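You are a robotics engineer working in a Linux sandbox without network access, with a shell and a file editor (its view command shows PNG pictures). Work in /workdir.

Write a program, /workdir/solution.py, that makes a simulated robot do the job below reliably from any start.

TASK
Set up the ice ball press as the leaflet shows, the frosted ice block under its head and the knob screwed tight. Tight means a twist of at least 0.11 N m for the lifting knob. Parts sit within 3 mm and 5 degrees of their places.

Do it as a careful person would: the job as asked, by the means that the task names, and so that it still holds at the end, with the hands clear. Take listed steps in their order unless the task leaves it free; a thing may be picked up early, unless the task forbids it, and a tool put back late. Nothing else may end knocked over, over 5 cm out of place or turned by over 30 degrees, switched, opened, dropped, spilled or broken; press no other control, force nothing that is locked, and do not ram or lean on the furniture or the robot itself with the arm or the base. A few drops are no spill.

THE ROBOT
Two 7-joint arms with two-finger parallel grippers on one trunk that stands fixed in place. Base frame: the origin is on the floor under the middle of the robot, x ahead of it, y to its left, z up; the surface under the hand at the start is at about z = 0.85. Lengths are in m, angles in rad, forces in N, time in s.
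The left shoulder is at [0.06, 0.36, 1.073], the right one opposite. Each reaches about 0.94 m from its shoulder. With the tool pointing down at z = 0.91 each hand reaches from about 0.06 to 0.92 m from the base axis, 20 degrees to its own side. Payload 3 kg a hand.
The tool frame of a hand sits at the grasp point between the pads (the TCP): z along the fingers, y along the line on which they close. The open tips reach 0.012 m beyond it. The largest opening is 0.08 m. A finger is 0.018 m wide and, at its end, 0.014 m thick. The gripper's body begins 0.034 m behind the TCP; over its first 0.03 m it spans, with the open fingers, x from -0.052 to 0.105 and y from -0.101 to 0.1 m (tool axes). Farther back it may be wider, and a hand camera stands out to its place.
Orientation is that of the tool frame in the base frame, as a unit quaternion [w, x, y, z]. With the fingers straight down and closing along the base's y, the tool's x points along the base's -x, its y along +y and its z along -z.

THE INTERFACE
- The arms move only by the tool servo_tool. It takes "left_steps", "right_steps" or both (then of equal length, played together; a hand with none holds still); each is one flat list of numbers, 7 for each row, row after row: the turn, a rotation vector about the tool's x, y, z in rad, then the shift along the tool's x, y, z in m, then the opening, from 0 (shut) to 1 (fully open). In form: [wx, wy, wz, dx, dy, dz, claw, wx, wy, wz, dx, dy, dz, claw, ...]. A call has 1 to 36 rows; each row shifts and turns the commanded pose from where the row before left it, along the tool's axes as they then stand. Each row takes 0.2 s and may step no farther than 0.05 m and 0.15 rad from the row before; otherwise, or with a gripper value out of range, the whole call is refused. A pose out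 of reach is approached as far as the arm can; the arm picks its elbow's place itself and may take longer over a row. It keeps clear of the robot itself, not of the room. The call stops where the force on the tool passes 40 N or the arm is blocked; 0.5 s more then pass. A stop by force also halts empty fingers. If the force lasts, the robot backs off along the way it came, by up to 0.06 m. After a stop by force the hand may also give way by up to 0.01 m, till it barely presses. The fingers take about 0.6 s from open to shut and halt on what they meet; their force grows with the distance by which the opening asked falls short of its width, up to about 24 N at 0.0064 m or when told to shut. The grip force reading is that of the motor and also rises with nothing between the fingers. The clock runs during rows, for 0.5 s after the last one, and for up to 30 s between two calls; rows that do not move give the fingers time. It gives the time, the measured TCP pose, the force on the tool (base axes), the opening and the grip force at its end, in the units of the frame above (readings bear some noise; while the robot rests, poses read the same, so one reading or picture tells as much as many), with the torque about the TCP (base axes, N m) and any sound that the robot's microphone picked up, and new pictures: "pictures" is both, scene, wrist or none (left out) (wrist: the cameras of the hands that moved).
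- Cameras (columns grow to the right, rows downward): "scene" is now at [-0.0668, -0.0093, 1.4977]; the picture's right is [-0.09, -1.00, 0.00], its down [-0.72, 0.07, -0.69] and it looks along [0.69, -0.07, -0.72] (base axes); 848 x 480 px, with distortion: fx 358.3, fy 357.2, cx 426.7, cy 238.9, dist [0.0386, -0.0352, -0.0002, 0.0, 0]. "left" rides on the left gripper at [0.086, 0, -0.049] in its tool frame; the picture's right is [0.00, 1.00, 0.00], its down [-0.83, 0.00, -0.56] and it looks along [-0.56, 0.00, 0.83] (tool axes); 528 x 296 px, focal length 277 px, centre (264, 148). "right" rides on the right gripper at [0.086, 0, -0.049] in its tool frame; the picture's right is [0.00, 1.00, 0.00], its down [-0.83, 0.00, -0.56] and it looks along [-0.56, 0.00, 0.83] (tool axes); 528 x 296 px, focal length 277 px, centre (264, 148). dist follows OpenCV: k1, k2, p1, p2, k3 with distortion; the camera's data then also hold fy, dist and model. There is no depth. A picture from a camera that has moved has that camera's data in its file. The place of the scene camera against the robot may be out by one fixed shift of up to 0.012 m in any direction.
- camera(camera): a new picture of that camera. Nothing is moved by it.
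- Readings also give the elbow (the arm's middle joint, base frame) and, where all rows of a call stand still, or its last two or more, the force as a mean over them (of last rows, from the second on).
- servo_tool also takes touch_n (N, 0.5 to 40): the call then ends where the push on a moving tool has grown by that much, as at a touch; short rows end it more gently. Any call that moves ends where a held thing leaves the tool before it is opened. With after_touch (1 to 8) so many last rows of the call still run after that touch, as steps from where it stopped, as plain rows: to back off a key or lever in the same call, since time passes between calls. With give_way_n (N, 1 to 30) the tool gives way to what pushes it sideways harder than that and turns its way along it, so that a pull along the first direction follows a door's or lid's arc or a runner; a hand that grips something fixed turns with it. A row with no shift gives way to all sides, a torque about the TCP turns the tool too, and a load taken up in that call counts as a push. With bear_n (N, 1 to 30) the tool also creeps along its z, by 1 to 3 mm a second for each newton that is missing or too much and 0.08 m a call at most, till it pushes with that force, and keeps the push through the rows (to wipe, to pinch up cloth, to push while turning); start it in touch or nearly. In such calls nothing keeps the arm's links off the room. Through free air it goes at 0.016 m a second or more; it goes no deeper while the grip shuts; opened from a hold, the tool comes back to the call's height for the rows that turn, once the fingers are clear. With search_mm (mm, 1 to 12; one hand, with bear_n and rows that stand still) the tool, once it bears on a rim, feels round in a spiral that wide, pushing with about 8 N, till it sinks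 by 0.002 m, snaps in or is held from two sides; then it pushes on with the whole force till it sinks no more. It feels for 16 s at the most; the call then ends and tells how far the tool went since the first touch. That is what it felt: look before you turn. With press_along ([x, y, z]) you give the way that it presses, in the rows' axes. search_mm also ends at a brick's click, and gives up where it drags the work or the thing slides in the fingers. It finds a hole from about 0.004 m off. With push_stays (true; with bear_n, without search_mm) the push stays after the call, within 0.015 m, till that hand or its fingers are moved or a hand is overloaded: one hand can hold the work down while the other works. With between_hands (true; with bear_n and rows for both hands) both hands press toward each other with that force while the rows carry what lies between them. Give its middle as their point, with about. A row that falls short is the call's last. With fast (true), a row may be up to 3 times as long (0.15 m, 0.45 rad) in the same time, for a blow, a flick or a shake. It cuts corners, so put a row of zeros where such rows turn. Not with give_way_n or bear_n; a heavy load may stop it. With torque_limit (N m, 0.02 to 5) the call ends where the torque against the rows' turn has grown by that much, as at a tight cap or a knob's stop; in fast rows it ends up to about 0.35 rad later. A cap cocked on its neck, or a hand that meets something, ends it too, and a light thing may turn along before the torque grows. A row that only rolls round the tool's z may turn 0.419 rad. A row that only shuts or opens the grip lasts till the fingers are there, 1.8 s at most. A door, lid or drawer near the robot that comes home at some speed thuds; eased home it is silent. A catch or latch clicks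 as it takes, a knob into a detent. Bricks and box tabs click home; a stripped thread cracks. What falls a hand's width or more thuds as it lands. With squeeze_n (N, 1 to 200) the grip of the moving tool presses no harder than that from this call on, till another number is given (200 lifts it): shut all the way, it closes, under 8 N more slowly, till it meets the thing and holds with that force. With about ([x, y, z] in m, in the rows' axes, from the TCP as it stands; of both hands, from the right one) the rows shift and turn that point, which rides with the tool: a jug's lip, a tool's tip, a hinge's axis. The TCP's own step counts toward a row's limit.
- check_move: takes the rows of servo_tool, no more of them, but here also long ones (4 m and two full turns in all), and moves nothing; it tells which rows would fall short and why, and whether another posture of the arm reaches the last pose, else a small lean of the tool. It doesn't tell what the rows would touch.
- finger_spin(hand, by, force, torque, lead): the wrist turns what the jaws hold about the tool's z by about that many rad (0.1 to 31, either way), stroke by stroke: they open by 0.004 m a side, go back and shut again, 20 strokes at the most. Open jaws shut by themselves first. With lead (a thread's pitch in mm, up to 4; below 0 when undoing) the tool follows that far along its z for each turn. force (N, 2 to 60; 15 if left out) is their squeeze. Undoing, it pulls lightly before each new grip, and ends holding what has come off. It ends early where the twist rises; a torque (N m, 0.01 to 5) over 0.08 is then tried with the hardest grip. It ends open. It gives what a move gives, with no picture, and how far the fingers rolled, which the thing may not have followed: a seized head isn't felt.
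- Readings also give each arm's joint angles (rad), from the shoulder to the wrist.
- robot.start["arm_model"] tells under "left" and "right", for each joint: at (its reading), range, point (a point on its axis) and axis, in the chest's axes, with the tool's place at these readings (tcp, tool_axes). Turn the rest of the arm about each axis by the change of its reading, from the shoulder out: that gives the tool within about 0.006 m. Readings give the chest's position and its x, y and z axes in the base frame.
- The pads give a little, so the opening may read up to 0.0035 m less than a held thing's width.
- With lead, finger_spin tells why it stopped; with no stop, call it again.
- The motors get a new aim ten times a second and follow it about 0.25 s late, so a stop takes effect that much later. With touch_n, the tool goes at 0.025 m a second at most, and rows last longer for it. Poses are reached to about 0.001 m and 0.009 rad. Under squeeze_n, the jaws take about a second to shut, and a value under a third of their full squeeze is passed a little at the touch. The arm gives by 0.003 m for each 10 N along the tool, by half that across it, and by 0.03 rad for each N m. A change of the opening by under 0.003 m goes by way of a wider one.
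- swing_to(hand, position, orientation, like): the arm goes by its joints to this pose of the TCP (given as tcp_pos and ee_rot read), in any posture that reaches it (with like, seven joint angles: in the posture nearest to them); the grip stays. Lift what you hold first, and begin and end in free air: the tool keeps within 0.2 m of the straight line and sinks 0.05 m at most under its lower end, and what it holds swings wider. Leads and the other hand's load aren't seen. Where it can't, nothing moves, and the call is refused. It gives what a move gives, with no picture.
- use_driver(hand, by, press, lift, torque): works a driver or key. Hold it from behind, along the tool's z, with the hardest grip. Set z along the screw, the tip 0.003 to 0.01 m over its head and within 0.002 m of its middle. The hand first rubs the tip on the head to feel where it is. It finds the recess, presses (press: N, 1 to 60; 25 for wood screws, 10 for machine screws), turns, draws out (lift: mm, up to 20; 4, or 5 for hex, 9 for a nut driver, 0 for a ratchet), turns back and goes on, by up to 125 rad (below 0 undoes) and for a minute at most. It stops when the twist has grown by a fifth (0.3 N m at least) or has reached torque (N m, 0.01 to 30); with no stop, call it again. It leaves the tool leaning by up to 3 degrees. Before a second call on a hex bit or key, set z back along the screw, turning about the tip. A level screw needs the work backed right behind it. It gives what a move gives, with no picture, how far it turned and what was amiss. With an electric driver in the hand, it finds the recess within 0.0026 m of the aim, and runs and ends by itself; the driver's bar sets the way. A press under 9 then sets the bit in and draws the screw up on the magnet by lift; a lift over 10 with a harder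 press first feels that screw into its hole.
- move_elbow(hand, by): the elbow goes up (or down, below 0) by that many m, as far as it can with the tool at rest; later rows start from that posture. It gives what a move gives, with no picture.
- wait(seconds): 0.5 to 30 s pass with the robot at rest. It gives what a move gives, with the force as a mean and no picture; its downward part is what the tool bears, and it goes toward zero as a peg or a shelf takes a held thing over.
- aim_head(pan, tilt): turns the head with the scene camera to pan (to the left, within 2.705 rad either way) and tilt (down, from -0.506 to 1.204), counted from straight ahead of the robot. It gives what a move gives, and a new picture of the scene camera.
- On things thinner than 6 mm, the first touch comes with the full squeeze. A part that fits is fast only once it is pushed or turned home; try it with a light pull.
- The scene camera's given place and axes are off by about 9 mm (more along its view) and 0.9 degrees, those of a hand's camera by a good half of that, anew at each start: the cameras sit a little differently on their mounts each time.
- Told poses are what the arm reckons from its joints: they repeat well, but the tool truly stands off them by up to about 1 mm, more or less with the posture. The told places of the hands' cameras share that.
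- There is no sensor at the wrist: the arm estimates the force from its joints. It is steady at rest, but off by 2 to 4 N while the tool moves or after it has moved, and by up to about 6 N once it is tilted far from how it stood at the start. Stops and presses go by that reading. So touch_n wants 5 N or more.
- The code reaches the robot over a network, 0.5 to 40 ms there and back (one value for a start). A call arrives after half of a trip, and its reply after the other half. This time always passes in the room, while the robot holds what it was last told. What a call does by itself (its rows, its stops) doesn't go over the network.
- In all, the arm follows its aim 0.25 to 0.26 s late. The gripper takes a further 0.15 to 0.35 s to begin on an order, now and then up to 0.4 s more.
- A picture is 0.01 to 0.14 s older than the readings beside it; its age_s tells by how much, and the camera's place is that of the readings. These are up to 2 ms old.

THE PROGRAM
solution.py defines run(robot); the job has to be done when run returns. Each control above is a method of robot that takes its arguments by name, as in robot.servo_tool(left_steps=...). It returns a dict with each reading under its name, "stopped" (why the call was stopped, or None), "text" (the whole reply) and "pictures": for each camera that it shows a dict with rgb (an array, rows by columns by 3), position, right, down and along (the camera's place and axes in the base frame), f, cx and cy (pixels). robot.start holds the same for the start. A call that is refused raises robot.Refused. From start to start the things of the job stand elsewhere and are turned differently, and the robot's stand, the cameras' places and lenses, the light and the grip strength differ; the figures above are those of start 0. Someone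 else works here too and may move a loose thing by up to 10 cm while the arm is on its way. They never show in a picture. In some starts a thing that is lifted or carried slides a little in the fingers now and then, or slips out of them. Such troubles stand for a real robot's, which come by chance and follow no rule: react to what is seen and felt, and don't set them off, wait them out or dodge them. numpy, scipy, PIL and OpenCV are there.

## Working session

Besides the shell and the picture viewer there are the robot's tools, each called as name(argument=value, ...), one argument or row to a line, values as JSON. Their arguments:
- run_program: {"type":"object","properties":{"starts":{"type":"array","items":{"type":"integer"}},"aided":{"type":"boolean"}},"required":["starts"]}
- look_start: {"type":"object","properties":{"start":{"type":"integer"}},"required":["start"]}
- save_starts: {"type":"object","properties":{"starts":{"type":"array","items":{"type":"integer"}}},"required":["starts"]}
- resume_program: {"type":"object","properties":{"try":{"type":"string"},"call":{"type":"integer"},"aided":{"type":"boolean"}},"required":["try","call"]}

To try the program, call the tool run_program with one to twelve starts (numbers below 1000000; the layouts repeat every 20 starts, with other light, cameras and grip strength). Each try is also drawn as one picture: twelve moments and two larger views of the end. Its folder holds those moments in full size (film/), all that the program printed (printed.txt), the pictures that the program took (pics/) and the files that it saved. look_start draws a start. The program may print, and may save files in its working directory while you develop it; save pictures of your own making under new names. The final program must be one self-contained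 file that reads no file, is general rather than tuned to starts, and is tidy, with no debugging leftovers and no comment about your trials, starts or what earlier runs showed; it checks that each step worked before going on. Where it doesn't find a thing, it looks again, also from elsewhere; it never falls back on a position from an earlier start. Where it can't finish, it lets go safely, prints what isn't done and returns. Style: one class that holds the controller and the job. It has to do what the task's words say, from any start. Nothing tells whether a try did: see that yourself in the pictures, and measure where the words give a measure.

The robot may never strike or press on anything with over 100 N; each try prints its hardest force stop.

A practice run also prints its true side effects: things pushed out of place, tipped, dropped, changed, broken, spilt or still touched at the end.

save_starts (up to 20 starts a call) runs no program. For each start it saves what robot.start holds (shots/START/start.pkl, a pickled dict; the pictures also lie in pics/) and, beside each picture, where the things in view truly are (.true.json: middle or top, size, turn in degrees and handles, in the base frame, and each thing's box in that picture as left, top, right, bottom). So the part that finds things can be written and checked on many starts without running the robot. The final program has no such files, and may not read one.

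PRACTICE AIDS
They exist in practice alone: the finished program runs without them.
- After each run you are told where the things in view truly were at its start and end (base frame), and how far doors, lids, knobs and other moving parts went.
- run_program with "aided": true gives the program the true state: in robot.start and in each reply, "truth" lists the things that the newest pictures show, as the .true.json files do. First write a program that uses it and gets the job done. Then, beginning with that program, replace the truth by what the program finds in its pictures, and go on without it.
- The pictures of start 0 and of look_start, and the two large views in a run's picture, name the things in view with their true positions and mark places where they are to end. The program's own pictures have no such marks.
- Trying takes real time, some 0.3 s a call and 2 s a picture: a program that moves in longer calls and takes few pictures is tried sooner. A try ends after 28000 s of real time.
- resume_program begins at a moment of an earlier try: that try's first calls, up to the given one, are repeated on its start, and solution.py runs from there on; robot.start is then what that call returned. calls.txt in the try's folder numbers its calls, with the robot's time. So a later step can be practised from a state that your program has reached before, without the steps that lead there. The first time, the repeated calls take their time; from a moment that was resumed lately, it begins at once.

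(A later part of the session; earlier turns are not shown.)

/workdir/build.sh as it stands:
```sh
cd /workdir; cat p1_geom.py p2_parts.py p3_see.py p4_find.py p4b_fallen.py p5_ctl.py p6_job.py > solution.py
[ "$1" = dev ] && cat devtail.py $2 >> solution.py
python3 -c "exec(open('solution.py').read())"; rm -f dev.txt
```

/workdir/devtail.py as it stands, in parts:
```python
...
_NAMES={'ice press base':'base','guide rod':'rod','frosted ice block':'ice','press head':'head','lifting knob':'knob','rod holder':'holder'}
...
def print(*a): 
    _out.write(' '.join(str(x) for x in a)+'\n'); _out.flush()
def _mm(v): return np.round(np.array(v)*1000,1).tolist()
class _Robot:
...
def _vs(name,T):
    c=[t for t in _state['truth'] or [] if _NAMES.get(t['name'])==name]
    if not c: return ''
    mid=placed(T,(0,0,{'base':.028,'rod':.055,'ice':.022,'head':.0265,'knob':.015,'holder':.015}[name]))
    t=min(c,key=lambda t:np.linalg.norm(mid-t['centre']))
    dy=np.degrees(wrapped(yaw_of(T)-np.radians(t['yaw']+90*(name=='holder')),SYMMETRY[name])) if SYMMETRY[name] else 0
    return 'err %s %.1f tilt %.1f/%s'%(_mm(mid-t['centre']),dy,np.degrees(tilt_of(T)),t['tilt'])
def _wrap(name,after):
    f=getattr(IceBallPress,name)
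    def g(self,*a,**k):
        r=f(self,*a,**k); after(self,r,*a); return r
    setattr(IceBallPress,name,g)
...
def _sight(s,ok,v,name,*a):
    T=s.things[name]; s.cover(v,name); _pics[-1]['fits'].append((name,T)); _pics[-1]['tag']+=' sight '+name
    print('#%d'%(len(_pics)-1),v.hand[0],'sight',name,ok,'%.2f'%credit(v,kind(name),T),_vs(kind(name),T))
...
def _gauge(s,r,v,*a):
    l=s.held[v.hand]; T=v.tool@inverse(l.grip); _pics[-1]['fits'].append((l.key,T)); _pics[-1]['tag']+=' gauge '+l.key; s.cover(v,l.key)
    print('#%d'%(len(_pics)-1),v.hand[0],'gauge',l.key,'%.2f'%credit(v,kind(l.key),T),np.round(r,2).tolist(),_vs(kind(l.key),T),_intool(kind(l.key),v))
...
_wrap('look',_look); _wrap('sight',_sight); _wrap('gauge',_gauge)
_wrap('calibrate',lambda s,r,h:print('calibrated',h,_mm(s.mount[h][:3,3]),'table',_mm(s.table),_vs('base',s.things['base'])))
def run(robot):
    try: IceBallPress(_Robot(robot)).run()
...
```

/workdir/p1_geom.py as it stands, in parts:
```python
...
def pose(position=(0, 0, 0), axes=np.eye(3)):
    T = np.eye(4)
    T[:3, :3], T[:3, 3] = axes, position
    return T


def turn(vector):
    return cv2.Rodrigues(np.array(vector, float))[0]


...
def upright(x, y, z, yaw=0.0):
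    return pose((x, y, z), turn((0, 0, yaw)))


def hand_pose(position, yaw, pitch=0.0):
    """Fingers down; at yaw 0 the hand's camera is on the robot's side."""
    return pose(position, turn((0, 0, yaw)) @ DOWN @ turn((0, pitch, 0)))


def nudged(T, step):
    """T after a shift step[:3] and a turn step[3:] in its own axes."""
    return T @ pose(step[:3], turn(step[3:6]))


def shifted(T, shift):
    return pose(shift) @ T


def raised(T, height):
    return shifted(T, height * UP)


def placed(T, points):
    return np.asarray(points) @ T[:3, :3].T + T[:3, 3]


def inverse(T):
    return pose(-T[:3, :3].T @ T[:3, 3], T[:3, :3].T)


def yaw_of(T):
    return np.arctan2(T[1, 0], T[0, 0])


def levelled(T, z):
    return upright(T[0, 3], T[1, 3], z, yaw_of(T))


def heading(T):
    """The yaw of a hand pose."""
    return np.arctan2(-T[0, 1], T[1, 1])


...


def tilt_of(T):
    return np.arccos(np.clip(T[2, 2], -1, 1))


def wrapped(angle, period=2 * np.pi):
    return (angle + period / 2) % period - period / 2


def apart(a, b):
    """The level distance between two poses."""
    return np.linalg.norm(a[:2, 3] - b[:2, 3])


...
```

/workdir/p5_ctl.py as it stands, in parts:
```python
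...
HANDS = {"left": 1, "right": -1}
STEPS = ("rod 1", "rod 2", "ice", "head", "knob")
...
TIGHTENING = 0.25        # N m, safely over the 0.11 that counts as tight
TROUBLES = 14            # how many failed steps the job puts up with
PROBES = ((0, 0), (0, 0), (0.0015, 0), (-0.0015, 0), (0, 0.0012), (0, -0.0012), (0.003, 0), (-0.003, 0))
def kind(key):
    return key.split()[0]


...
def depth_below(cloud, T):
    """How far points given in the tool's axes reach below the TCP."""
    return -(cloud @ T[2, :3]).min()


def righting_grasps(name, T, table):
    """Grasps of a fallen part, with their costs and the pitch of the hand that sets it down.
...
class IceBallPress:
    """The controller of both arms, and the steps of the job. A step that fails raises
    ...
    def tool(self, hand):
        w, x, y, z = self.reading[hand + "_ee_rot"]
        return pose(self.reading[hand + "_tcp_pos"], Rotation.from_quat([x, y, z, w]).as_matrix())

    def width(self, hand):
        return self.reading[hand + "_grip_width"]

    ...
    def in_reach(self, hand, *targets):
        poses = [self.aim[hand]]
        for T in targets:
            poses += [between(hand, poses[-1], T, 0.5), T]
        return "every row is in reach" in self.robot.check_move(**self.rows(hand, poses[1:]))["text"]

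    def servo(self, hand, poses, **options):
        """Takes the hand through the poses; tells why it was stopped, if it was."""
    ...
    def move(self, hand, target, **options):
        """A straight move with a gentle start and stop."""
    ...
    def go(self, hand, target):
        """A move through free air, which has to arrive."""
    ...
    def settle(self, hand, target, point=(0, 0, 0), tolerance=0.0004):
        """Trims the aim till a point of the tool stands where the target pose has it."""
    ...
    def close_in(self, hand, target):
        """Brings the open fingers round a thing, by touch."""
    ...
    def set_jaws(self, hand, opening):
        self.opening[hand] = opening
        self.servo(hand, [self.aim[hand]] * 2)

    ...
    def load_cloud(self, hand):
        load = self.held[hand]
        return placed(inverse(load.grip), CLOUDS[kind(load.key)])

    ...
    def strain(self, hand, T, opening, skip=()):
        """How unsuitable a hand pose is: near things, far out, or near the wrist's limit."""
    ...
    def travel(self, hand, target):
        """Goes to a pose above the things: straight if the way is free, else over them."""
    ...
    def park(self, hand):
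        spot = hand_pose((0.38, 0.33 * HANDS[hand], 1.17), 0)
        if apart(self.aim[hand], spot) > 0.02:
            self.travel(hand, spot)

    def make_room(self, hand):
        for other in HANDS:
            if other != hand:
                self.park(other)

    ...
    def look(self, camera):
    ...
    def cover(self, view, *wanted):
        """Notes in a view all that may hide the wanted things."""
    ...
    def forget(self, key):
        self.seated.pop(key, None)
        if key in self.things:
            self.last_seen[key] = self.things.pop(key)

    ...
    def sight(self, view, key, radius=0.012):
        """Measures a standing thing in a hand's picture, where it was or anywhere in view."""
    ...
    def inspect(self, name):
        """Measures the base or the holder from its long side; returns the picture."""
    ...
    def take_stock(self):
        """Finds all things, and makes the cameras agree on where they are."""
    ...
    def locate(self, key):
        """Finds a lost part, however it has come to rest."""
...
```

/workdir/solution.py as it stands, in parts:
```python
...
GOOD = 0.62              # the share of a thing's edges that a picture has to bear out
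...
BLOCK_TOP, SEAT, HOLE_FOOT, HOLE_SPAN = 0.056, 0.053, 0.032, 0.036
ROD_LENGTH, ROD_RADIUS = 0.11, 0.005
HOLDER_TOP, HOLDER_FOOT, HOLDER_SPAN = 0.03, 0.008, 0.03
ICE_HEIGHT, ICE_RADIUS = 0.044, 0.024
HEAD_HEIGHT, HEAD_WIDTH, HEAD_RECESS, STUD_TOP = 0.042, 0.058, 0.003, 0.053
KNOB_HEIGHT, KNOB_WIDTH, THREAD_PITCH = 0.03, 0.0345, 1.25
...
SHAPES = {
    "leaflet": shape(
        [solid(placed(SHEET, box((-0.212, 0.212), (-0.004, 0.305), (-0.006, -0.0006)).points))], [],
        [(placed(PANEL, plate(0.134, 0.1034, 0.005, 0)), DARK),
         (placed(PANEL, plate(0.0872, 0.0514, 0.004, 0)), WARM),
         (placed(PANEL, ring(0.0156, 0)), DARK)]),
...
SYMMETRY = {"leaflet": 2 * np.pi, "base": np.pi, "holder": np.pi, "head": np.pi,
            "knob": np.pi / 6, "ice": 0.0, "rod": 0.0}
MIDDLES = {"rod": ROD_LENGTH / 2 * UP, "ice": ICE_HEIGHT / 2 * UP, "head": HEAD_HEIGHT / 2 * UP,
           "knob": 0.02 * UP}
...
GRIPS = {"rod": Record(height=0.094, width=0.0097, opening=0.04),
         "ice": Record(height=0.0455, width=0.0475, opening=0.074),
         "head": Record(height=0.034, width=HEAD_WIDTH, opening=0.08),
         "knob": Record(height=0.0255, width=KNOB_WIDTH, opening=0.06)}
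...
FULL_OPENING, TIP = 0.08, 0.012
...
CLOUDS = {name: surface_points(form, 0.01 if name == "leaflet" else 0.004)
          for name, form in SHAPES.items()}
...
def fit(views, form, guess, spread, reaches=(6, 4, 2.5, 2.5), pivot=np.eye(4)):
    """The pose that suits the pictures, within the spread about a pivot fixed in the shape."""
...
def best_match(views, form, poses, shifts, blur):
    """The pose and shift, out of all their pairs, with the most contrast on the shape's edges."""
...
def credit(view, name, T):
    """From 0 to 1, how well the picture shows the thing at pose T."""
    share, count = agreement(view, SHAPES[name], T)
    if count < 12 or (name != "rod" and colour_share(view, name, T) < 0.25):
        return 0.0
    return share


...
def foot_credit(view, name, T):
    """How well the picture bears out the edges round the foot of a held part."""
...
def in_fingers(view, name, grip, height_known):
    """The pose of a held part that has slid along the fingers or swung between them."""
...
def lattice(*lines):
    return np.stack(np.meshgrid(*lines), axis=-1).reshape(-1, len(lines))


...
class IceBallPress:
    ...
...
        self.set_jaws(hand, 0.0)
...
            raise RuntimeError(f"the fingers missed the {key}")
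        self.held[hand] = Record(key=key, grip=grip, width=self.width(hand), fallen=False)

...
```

```bash
cd /workdir && cat > p6_job.py <<'E'
    # ------------------------------------------------------------ taking and letting go

    def variants(self, name, T):
        """The poses that a part's symmetry makes equal to T."""
        step = SYMMETRY[name] or np.pi / 12
        return [T @ upright(0, 0, 0, yaw) for yaw in np.arange(0, 2 * np.pi - 0.01, step)]

    def plan_grasp(self, key, hands, grip):
        """The best hand, and the variant of the part's pose that it takes square on."""
        name = kind(key)
        options = [(hand, T) for hand in hands for T in self.variants(name, self.things[key])]
        return min(options, key=lambda option: self.strain(
            option[0], option[1] @ grip, GRIPS[name].opening, skip=(key,)))

    def reach_for(self, key):
        """Looks at a part from above till it is sure of its place, and goes down round it."""
        name = kind(key)
        landmark = "holder" if self.seated.get(key) == "holder" else key
        grip = hand_pose((0, 0, GRIPS[name].height), 0)
        hand, T = self.plan_grasp(key, HANDS, grip)
        self.make_room(hand)
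        self.set_jaws(hand, GRIPS[name].opening)
        for _ in range(6):
            before = T @ grip
            self.travel(hand, raised(before, 0.04 if name == "rod" else 0.07))
            if not self.sight(self.look(hand), landmark):
                self.forget(key)
                raise RuntimeError(f"the {key} is not where it was")
            hand, T = self.plan_grasp(key, [hand], grip)
            if apart(before, T @ grip) < 0.004 and abs(wrapped(heading(before) - heading(T @ grip))) < 0.3:
                break
        else:
            raise RuntimeError(f"cannot get a steady sight of the {key}")
        self.close_in(hand, T @ grip)
        view = self.cover(self.look(hand), key)
        seen = fit([view], SHAPES[name], T, (0.002, 0.002, 0, 0, 0, 0.02))
        if credit(view, name, seen) < 0.5 or apart(seen, T) > 0.004:
            raise RuntimeError(f"the {key} is no longer between the fingers")
        grip[::2, 3] = placed(inverse(T), self.tool(hand)[:3, 3])[::2]
        return hand, grip

    def grasp(self, hand, key, grip, widths):
        """Shuts the jaws on a part that has to measure between two widths."""
        self.set_jaws(hand, 0.0)
        self.forget(key)
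        if not widths[0] < self.width(hand) < widths[1]:
            raise RuntimeError(f"the fingers missed the {key}")
        self.held[hand] = Record(key=key, grip=grip, width=self.width(hand))

    def let_go(self, hand):
        """Opens the fingers, notes where the part stays, and draws the hand up from it."""
        load, self.held[hand] = self.held[hand], None
        if load:
            self.things[load.key] = self.tool(hand) @ inverse(load.grip)
        self.set_jaws(hand, min(self.width(hand) + 0.02, FULL_OPENING))
        self.go(hand, raised(self.aim[hand], 0.07))

    def gauge(self, view, height_known=False):
        """Measures how the part sits in the fingers, where it may have slid."""
        load = self.held[view.hand]
        name = kind(load.key)
        self.cover(view, load.key)
        spread = (0, 0.0003, 0, 0.002, 0.005, 0) if name == "rod" else (0.0007, 0.0005, 0, 0, 0, 0.005)
        stayed = fit([view], SHAPES[name], view.tool @ inverse(load.grip), spread, (3, 2.5), load.grip)
        slid = in_fingers(view, name, load.grip, height_known)
        merits = [foot_credit(view, name, T) + credit(view, name, T) for T in (stayed, slid)]
        if merits[1] > max(merits[0] + 0.25, 1.3):
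            load.grip = inverse(slid) @ view.tool
        elif merits[0] > 1.3:
            load.grip = inverse(stayed) @ view.tool
        return merits

    # ------------------------------------------------------------ putting things right

    def set_down(self, hand, pitch):
        """Puts the held part on a clear spot of the table, with the hand at this pitch."""
        height = depth_below(self.load_cloud(hand), hand_pose((0, 0, 0), 0, pitch))
        spots = placed(levelled(self.things["leaflet"], self.table),
                       lattice(np.arange(-0.18, 0.19, 0.03), np.arange(-0.25, -0.06, 0.03), [height]))
        others = np.vstack([placed(T, CLOUDS[kind(key)]) for key, T in self.things.items()])
        others = others[others[:, 2] < self.table + 0.08, :2]
        costs = [(max(0.09 - np.linalg.norm(others - spot[:2], axis=1).min(), 0) / 0.01) ** 2
                 + 8 * apart(pose(spot), self.aim[hand]) for spot in spots]
        options = [(costs[k], hand_pose(spots[k], yaw, pitch))
                   for k in np.argsort(costs)[:16] for yaw in np.arange(-3, 3.2, 0.4)]
        options.sort(key=lambda option: option[0] + self.strain(hand, option[1], self.width(hand) + 0.02))
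        for _, T in options[:40]:
            if self.in_reach(hand, raised(self.aim[hand], 0.08), raised(T, 0.08), T):
                break
        else:
            raise RuntimeError(f"there is no place to put the {self.held[hand].key} down")
        self.travel(hand, raised(T, 0.015))
        self.settle(hand, raised(T, 0.015), tolerance=0.003)
        self.move(hand, raised(self.aim[hand], -0.025), touch_n=5)
        self.let_go(hand)

    def stand_up(self, key):
        """Turns a fallen part towards standing, on a clear spot."""
        name, T = kind(key), self.things[key]
        grasps = sorted(righting_grasps(name, T, self.table), key=lambda option: option[0])
        cheapest = {}
        for option in grasps:
            cheapest.setdefault(option[1].tobytes(), option)
        openings = (0.026, 0.017) if name == "rod" else (GRIPS[name].opening,)
        options = [(cost + self.strain(hand, grasp, opening, (key,)) - 300 * opening, hand, grasp, pitch, opening)
                   for cost, grasp, pitch in cheapest.values() for hand in HANDS for opening in openings]
        for _, hand, grasp, pitch, opening in sorted(options, key=lambda option: option[0])[:40]:
            back = nudged(grasp, (0, 0, -0.06, 0, 0, 0))
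            self.make_room(hand)
            if self.in_reach(hand, raised(back, 0.08), back, grasp):
                break
        else:
            raise RuntimeError(f"cannot get at the fallen {key}")
        self.set_jaws(hand, opening)
        self.travel(hand, back)
        self.close_in(hand, grasp)
        there = self.tool(hand)
        extent = np.ptp(placed(inverse(grasp) @ T, CLOUDS[name])[:, 1])
        self.grasp(hand, key, inverse(T) @ there, (0.65 * extent, extent + 0.004))
        self.held[hand].fallen = True
        self.go(hand, raised(self.aim[hand], 0.03))
        self.set_down(hand, pitch + pitch_of(there) - pitch_of(grasp))
        left = self.things[key]
        if name in ("rod", "ice") and tilt_of(left) > np.pi / 2:
            left = left @ pose(2 * MIDDLES[name], turn((np.pi, 0, 0)))
        self.things[key] = levelled(left, self.table)
        if tilt_of(left) > 0.4:
            self.forget(key)

    def put_in_order(self):
        """After a failed step: frees the hands, and checks what has been built so far."""
        for hand in HANDS:
            self.aim[hand] = self.tool(hand)
            load = self.held[hand]
            if load:
                self.go(hand, raised(self.aim[hand], 0.06))
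                upright_pitch = pitch_of(load.grip)
                self.set_down(hand, pitch_of(self.aim[hand]) if load.fallen else upright_pitch)
                self.forget(load.key)
            elif self.aim[hand][2, 3] < self.table + 0.2:
                self.let_go(hand)
            else:
                self.set_jaws(hand, FULL_OPENING)
        if self.calibrated:
            view = self.inspect("base")
            done = [key for key in STEPS if self.seated.get(key) == "base"]
            for key in STEPS[3:] if "head" in done else STEPS[:len(done) + 1]:
                if self.seated.get(key) != "holder" and not self.in_place(view, key) and key in done:
                    self.forget(key)

    # ------------------------------------------------------------ the steps of the leaflet

    def slot_of(self, rod):
        return self.things["holder"] @ pose((HOLDER_SPAN if rod == "rod 1" else -HOLDER_SPAN, 0, HOLDER_FOOT))

    def seat_of(self, key):
        """Where a part belongs, and how far above that it first meets the press."""
        base = self.things["base"]
        head = SEAT + ICE_HEIGHT - HEAD_RECESS
        if key == "ice":
            return base @ pose((0, 0, SEAT)), BLOCK_TOP - SEAT
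        if key == "head":
            return base @ pose((0, 0, head)), HOLE_FOOT + ROD_LENGTH - head
        if key == "knob":
            x, y, _ = placed(self.things["head"], (0, 0, HEAD_HEIGHT))
            return upright(x, y, base[2, 3] + head + HEAD_HEIGHT, yaw_of(base)), STUD_TOP - HEAD_HEIGHT
        side = 1 if key == "rod 1" else -1
        return base @ pose((side * HOLE_SPAN, 0, HOLE_FOOT)), BLOCK_TOP - HOLE_FOOT

    def in_place(self, view, key):
        """Whether a picture shows a part in its seat; if so, that is recorded."""
        if key == "knob" and self.seated.get("head") != "base":
            return False
        name, seat = kind(key), self.seat_of(key)[0]
        self.cover(view, key)
        heights = np.arange(0, 0.011, 0.001) if name == "knob" else [0.0]
        yaws = np.linspace(-0.2, 0.2, 5) if name == "knob" else np.linspace(-0.08, 0.08, 5)
        line = np.linspace(-0.002, 0.002, 5)
        T = best_match([view], SHAPES[name], [seat @ upright(0, 0, 0, yaw) for yaw in yaws],
                       lattice(line, line, heights), 1.0)
        T = fit([view], SHAPES[name], T, (0.001, 0.001, 0.002, 0.01, 0.01, 0.05 * bool(SYMMETRY[name])), (4, 2.5, 2.5))
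        rise = T[2, 3] - seat[2, 3]
        self.last_check = (key, credit(view, name, T), inverse(seat) @ T)
        if credit(view, name, T) < GOOD or apart(T, seat) > 0.004 or rise > (0.012 if name == "knob" else 0.0025):
            return False
        self.things[key], self.seated[key] = T if SYMMETRY[name] else seat, "base"
        return True

    def insert(self, hand):
        """Carries the held part over its place and lowers it by touch till it sits."""
        load = self.held[hand]
        key, name = load.key, kind(load.key)
        entry = self.seat_of(key)[1]
        landmark = "head" if name == "knob" else "base"
        highest = {"rod": 0.01, "ice": 0.0016, "head": 0.0025, "knob": 0.0095}[name]

        def over(height, yaw):
            return self.seat_of(key)[0] @ upright(0, 0, height, yaw) @ load.grip

        def lower():
            self.move(hand, raised(self.aim[hand], -entry - 0.014), touch_n=6)
            return (self.tool(hand) @ inverse(load.grip))[2, 3] - self.seat_of(key)[0][2, 3]

        for _ in range(4):
            yaw = min((0, np.pi) if name in ("ice", "head") else (np.pi / 2, -np.pi / 2),
                      key=lambda yaw: self.strain(hand, over(entry + 0.1, yaw), self.width(hand)))
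            before = self.things[landmark]
            self.travel(hand, over(0.115 if name == "ice" else entry + 0.028, yaw))
            view = self.look(hand)
            if not self.sight(view, landmark):
                raise RuntimeError("cannot make out the press")
            self.gauge(view)
            if apart(before, self.things[landmark]) < 0.004:
                break
        for attempt, probe in enumerate(PROBES):
            target = nudged(over(entry + 0.005, yaw), (*probe, 0, 0, 0, 0))
            if name == "ice" and attempt == 0:
                self.go(hand, over(0.1, yaw))
            self.go(hand, target)
            self.settle(hand, target, inverse(load.grip)[:3, 3])
            height = lower()
            if height > highest and name in ("head", "knob") and attempt > 0:
                self.servo(hand, [self.aim[hand]] * 2, bear_n=8, search_mm=3)
                self.aim[hand] = self.tool(hand)
                height = lower()
            self.last_height = height
            print(key, "height", round(height * 1000, 1))
            if height < highest:
                return
            stood_on_top = name in ("rod", "head") and height > entry + 0.001
            if stood_on_top:
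                load.grip = raised(load.grip, height - entry)
            self.go(hand, over(entry + 0.028, yaw))
            self.gauge(self.look(hand), stood_on_top)
        raise RuntimeError(f"the {key} does not go in")

    def screw_down(self, hand):
        """Turns the knob that rests on its stud till the twist says that it is tight."""
        self.held[hand] = None
        self.things["knob"] = self.seat_of("knob")[0]
        for _ in range(4):
            self.reading = self.robot.finger_spin(hand=hand, by=25, lead=THREAD_PITCH, torque=TIGHTENING)
            self.aim[hand] = self.tool(hand)
            if self.reading["stopped"]:
                break
        stopped = self.reading["stopped"] or ""
        self.let_go(hand)
        view = self.look(hand)
        if not (self.in_place(view, "head") and self.in_place(view, "knob")):
            self.forget("knob")
            raise RuntimeError("the knob is not on its stud")
        gap_left = self.things["knob"][2, 3] - self.seat_of("knob")[0][2, 3]
        self.tight = gap_left < 0.003 and ("rose to the torque" in stopped or "too hard" in stopped)
        if not self.tight:
            raise RuntimeError("the knob is not tight yet")

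    def fit_part(self, key):
        """One step: takes a part from wherever it is and puts it in its place."""
        name = kind(key)
        for _ in range(5):
            if key not in self.things:
                self.locate(key)
            if tilt_of(self.things[key]) < 0.4:
                break
            self.stand_up(key)
        hand, grip = self.reach_for(key)
        self.grasp(hand, key, grip, GRIPS[name].width + np.array([-0.003, 0.003]))
        self.go(hand, raised(self.aim[hand], 0.04 if name == "rod" else 0.02))
        self.insert(hand)
        if key == "knob":
            return self.screw_down(hand)
        self.let_go(hand)
        if not self.in_place(self.look(hand), key):
            self.forget(key)
            raise RuntimeError(f"the {key} is not in its place")
        return None

    def square_head(self):
        """Tightening drags the head round in its play; this sets it straight again."""
        grip = hand_pose((0, 0, HEAD_HEIGHT + 0.003), 0)
        for attempt in range(4):
            seat, head = self.seat_of("head")[0], self.things["head"]
            twist = wrapped(yaw_of(head) - yaw_of(seat), np.pi)
            if attempt and abs(twist) < 0.04 and apart(head, seat) < 0.0018:
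                return
            if attempt:
                head = upright(*head[:2, 3], seat[2, 3], yaw_of(head))
                hand, T = min(((hand, T) for hand in HANDS for T in self.variants("head", head)),
                              key=lambda option: self.strain(option[0], option[1] @ grip, FULL_OPENING, self.seated))
                self.make_room(hand)
                self.set_jaws(hand, FULL_OPENING)
                self.travel(hand, raised(T @ grip, 0.06))
                self.close_in(hand, T @ grip)
                self.set_jaws(hand, 0.0)
                back = shifted(T @ upright(0, 0, 0, -1.4 * twist), 1.3 * (seat - head)[:3, 3])
                self.move(hand, back @ grip, touch_n=15)
                self.let_go(hand)
            view = self.inspect("base")
            if not (self.in_place(view, "head") and self.in_place(view, "knob")):
                raise RuntimeError("the press does not look as it should")

    def work(self):
        if not self.calibrated:
            self.take_stock()
        for key in STEPS:
            if self.seated.get(key) != "base":
                self.fit_part(key)
        if not self.tight:
            self.screw_down(self.reach_for("knob")[0])
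        self.square_head()
        for hand in HANDS:
            self.park(hand)

    def give_up(self):
        """Lets go safely and tells what is left to do."""
        try:
            self.put_in_order()
            for hand in HANDS:
                self.park(hand)
        except (RuntimeError, self.robot.Refused) as trouble:
            print("Trouble:", trouble)
        left = [f"the {key} is not in place" for key in STEPS if self.seated.get(key) != "base"]
        left += ["the knob is not tight"] * (not self.tight)
        print("Not done:", "; ".join(left) or "the last check of the press")

    def run(self):
        for troubles in range(TROUBLES):
            try:
                if troubles:
                    self.put_in_order()
                self.work()
                print("The press is set up and the knob is tight.")
                return
            except (RuntimeError, self.robot.Refused) as trouble:
                print("Trouble:", trouble)
        self.give_up()


def run(robot):
    IceBallPress(robot).run()
E
python3 - <<'E'
s=open('/workdir/p6_job.py').read()
s=s.replace("Record(key=key, grip=grip, width=self.width(hand))","Record(key=key, grip=grip, width=self.width(hand), fallen=False)")
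open('/workdir/p6_job.py','w').write(s)
s=open('/workdir/p1_geom.py').read()
s=s.replace('''def tilt_of(T):''','''def pitch_of(T):
    """How far a hand pose raises the camera's side."""
    return np.arctan2(T[2, 0], -T[2, 2])


def tilt_of(T):''')
open('/workdir/p1_geom.py','w').write(s)
d=open('/workdir/devtail.py').read()
i=d.index('def _rec('); j=d.index("_wrap('look',_look)")
d=d[:i]+'''def _true(name): return [(t['centre'],t['tilt']) for t in _state['truth'] or [] if _NAMES.get(t['name'])==name]
def _inp(s,ok,v,key):
    k,c,D=s.last_check; print('#%d'%(len(_pics)-1),'in_place',key,ok,'%.2f'%c,_mm(D[:3,3]),'%.1f'%np.degrees(yaw_of(D)))
def _exam(s,T,name,guess):
    print('#%d'%(len(_pics)-1),'examine',name,'guess',_mm(placed(guess,MIDDLES[name])),'->',T is not None and _vs(name,T),'truth',_true(name))
    for p in _pics[-2:]: p['fits'].append((name,T if T is not None else guess)); p['guess']=guess; p['tag']+=' examine'
_wrap('in_place',_inp); _wrap('examine',_exam)
_wrap('set_down',lambda s,r,h,p:print('set down',h,'pitch %.2f'%p,'yaw %.2f'%heading(s.aim[h]),_mm(s.aim[h][:3,3]),'elbow',s.reading[h+'_elbow']))
import os
if os.path.exists('/workdir/hook.py'): HOOK
'''.replace("import os\nif os.path.exists('/workdir/hook.py'): HOOK\n","")+d[j:]
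d=d.replace("'SLID' if r else ''","np.round(r,2).tolist()").replace("T=s.things[name]; s.cover(v,name)","T=s.things[name]; s.cover(v,name)")
open('/workdir/devtail.py','w').write(d)
E
sed -i 's|^\[ "$1" = dev \].*|[ "$1" = dev ] \&\& cat devtail.py $2 >> solution.py|' build.sh; sh build.sh dev
cat > t12.py <<'E'
exec(open('/workdir/dev.py').read()); exec(open('/workdir/p5_ctl.py').read())
q=np.pi/2
for name,side in (('rod',(q,0,0)),('rod',(q-.3,0,0)),('ice',(q,0,0)),('knob',(q,0,0)),('knob',(np.pi,0,0)),('head',(q,0,0)),('head',(0,q,0)),('head',(np.pi-.3,0,0))):
    T=pose((.5,0,0),turn((0,0,.4))@turn(side)); T=raised(T,.85-placed(T,CLOUDS[name])[:,2].min())
    t0=time.time(); o=sorted(righting_grasps(name,T,.85),key=lambda o:o[0]); c,g,p=o[0]
    after=hand_pose((0,0,0),0,p)@inverse(inverse(T)@g)
    print(name,np.round(side,1),len(o),len({x[1].tobytes() for x in o}),'cost %.1f pitch %.2f -> %.2f'%(c,pitch_of(g),p),'tcp',placed(inverse(T),g[:3,3]).round(3),'z %.4f'%g[2,3],'tilt after %.0f'%np.degrees(tilt_of(after)),'%.1fs'%(time.time()-t0))
E
python3 t12.py
```

```text
Traceback (most recent call last):
  File "/workdir/t12.py", line 5, in <module>
    t0=time.time(); o=sorted(righting_grasps(name,T,.85),key=lambda o:o[0]); c,g,p=o[0]
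                      ~~~~~~^^^^^^^^^^^^^^^^^^^^^^^^^^^^^^^^^^^^^^^^^^^^^^^
  File "<string>", line 69, in righting_grasps
TypeError: can't multiply sequence by non-int of type 'numpy.bool'
```

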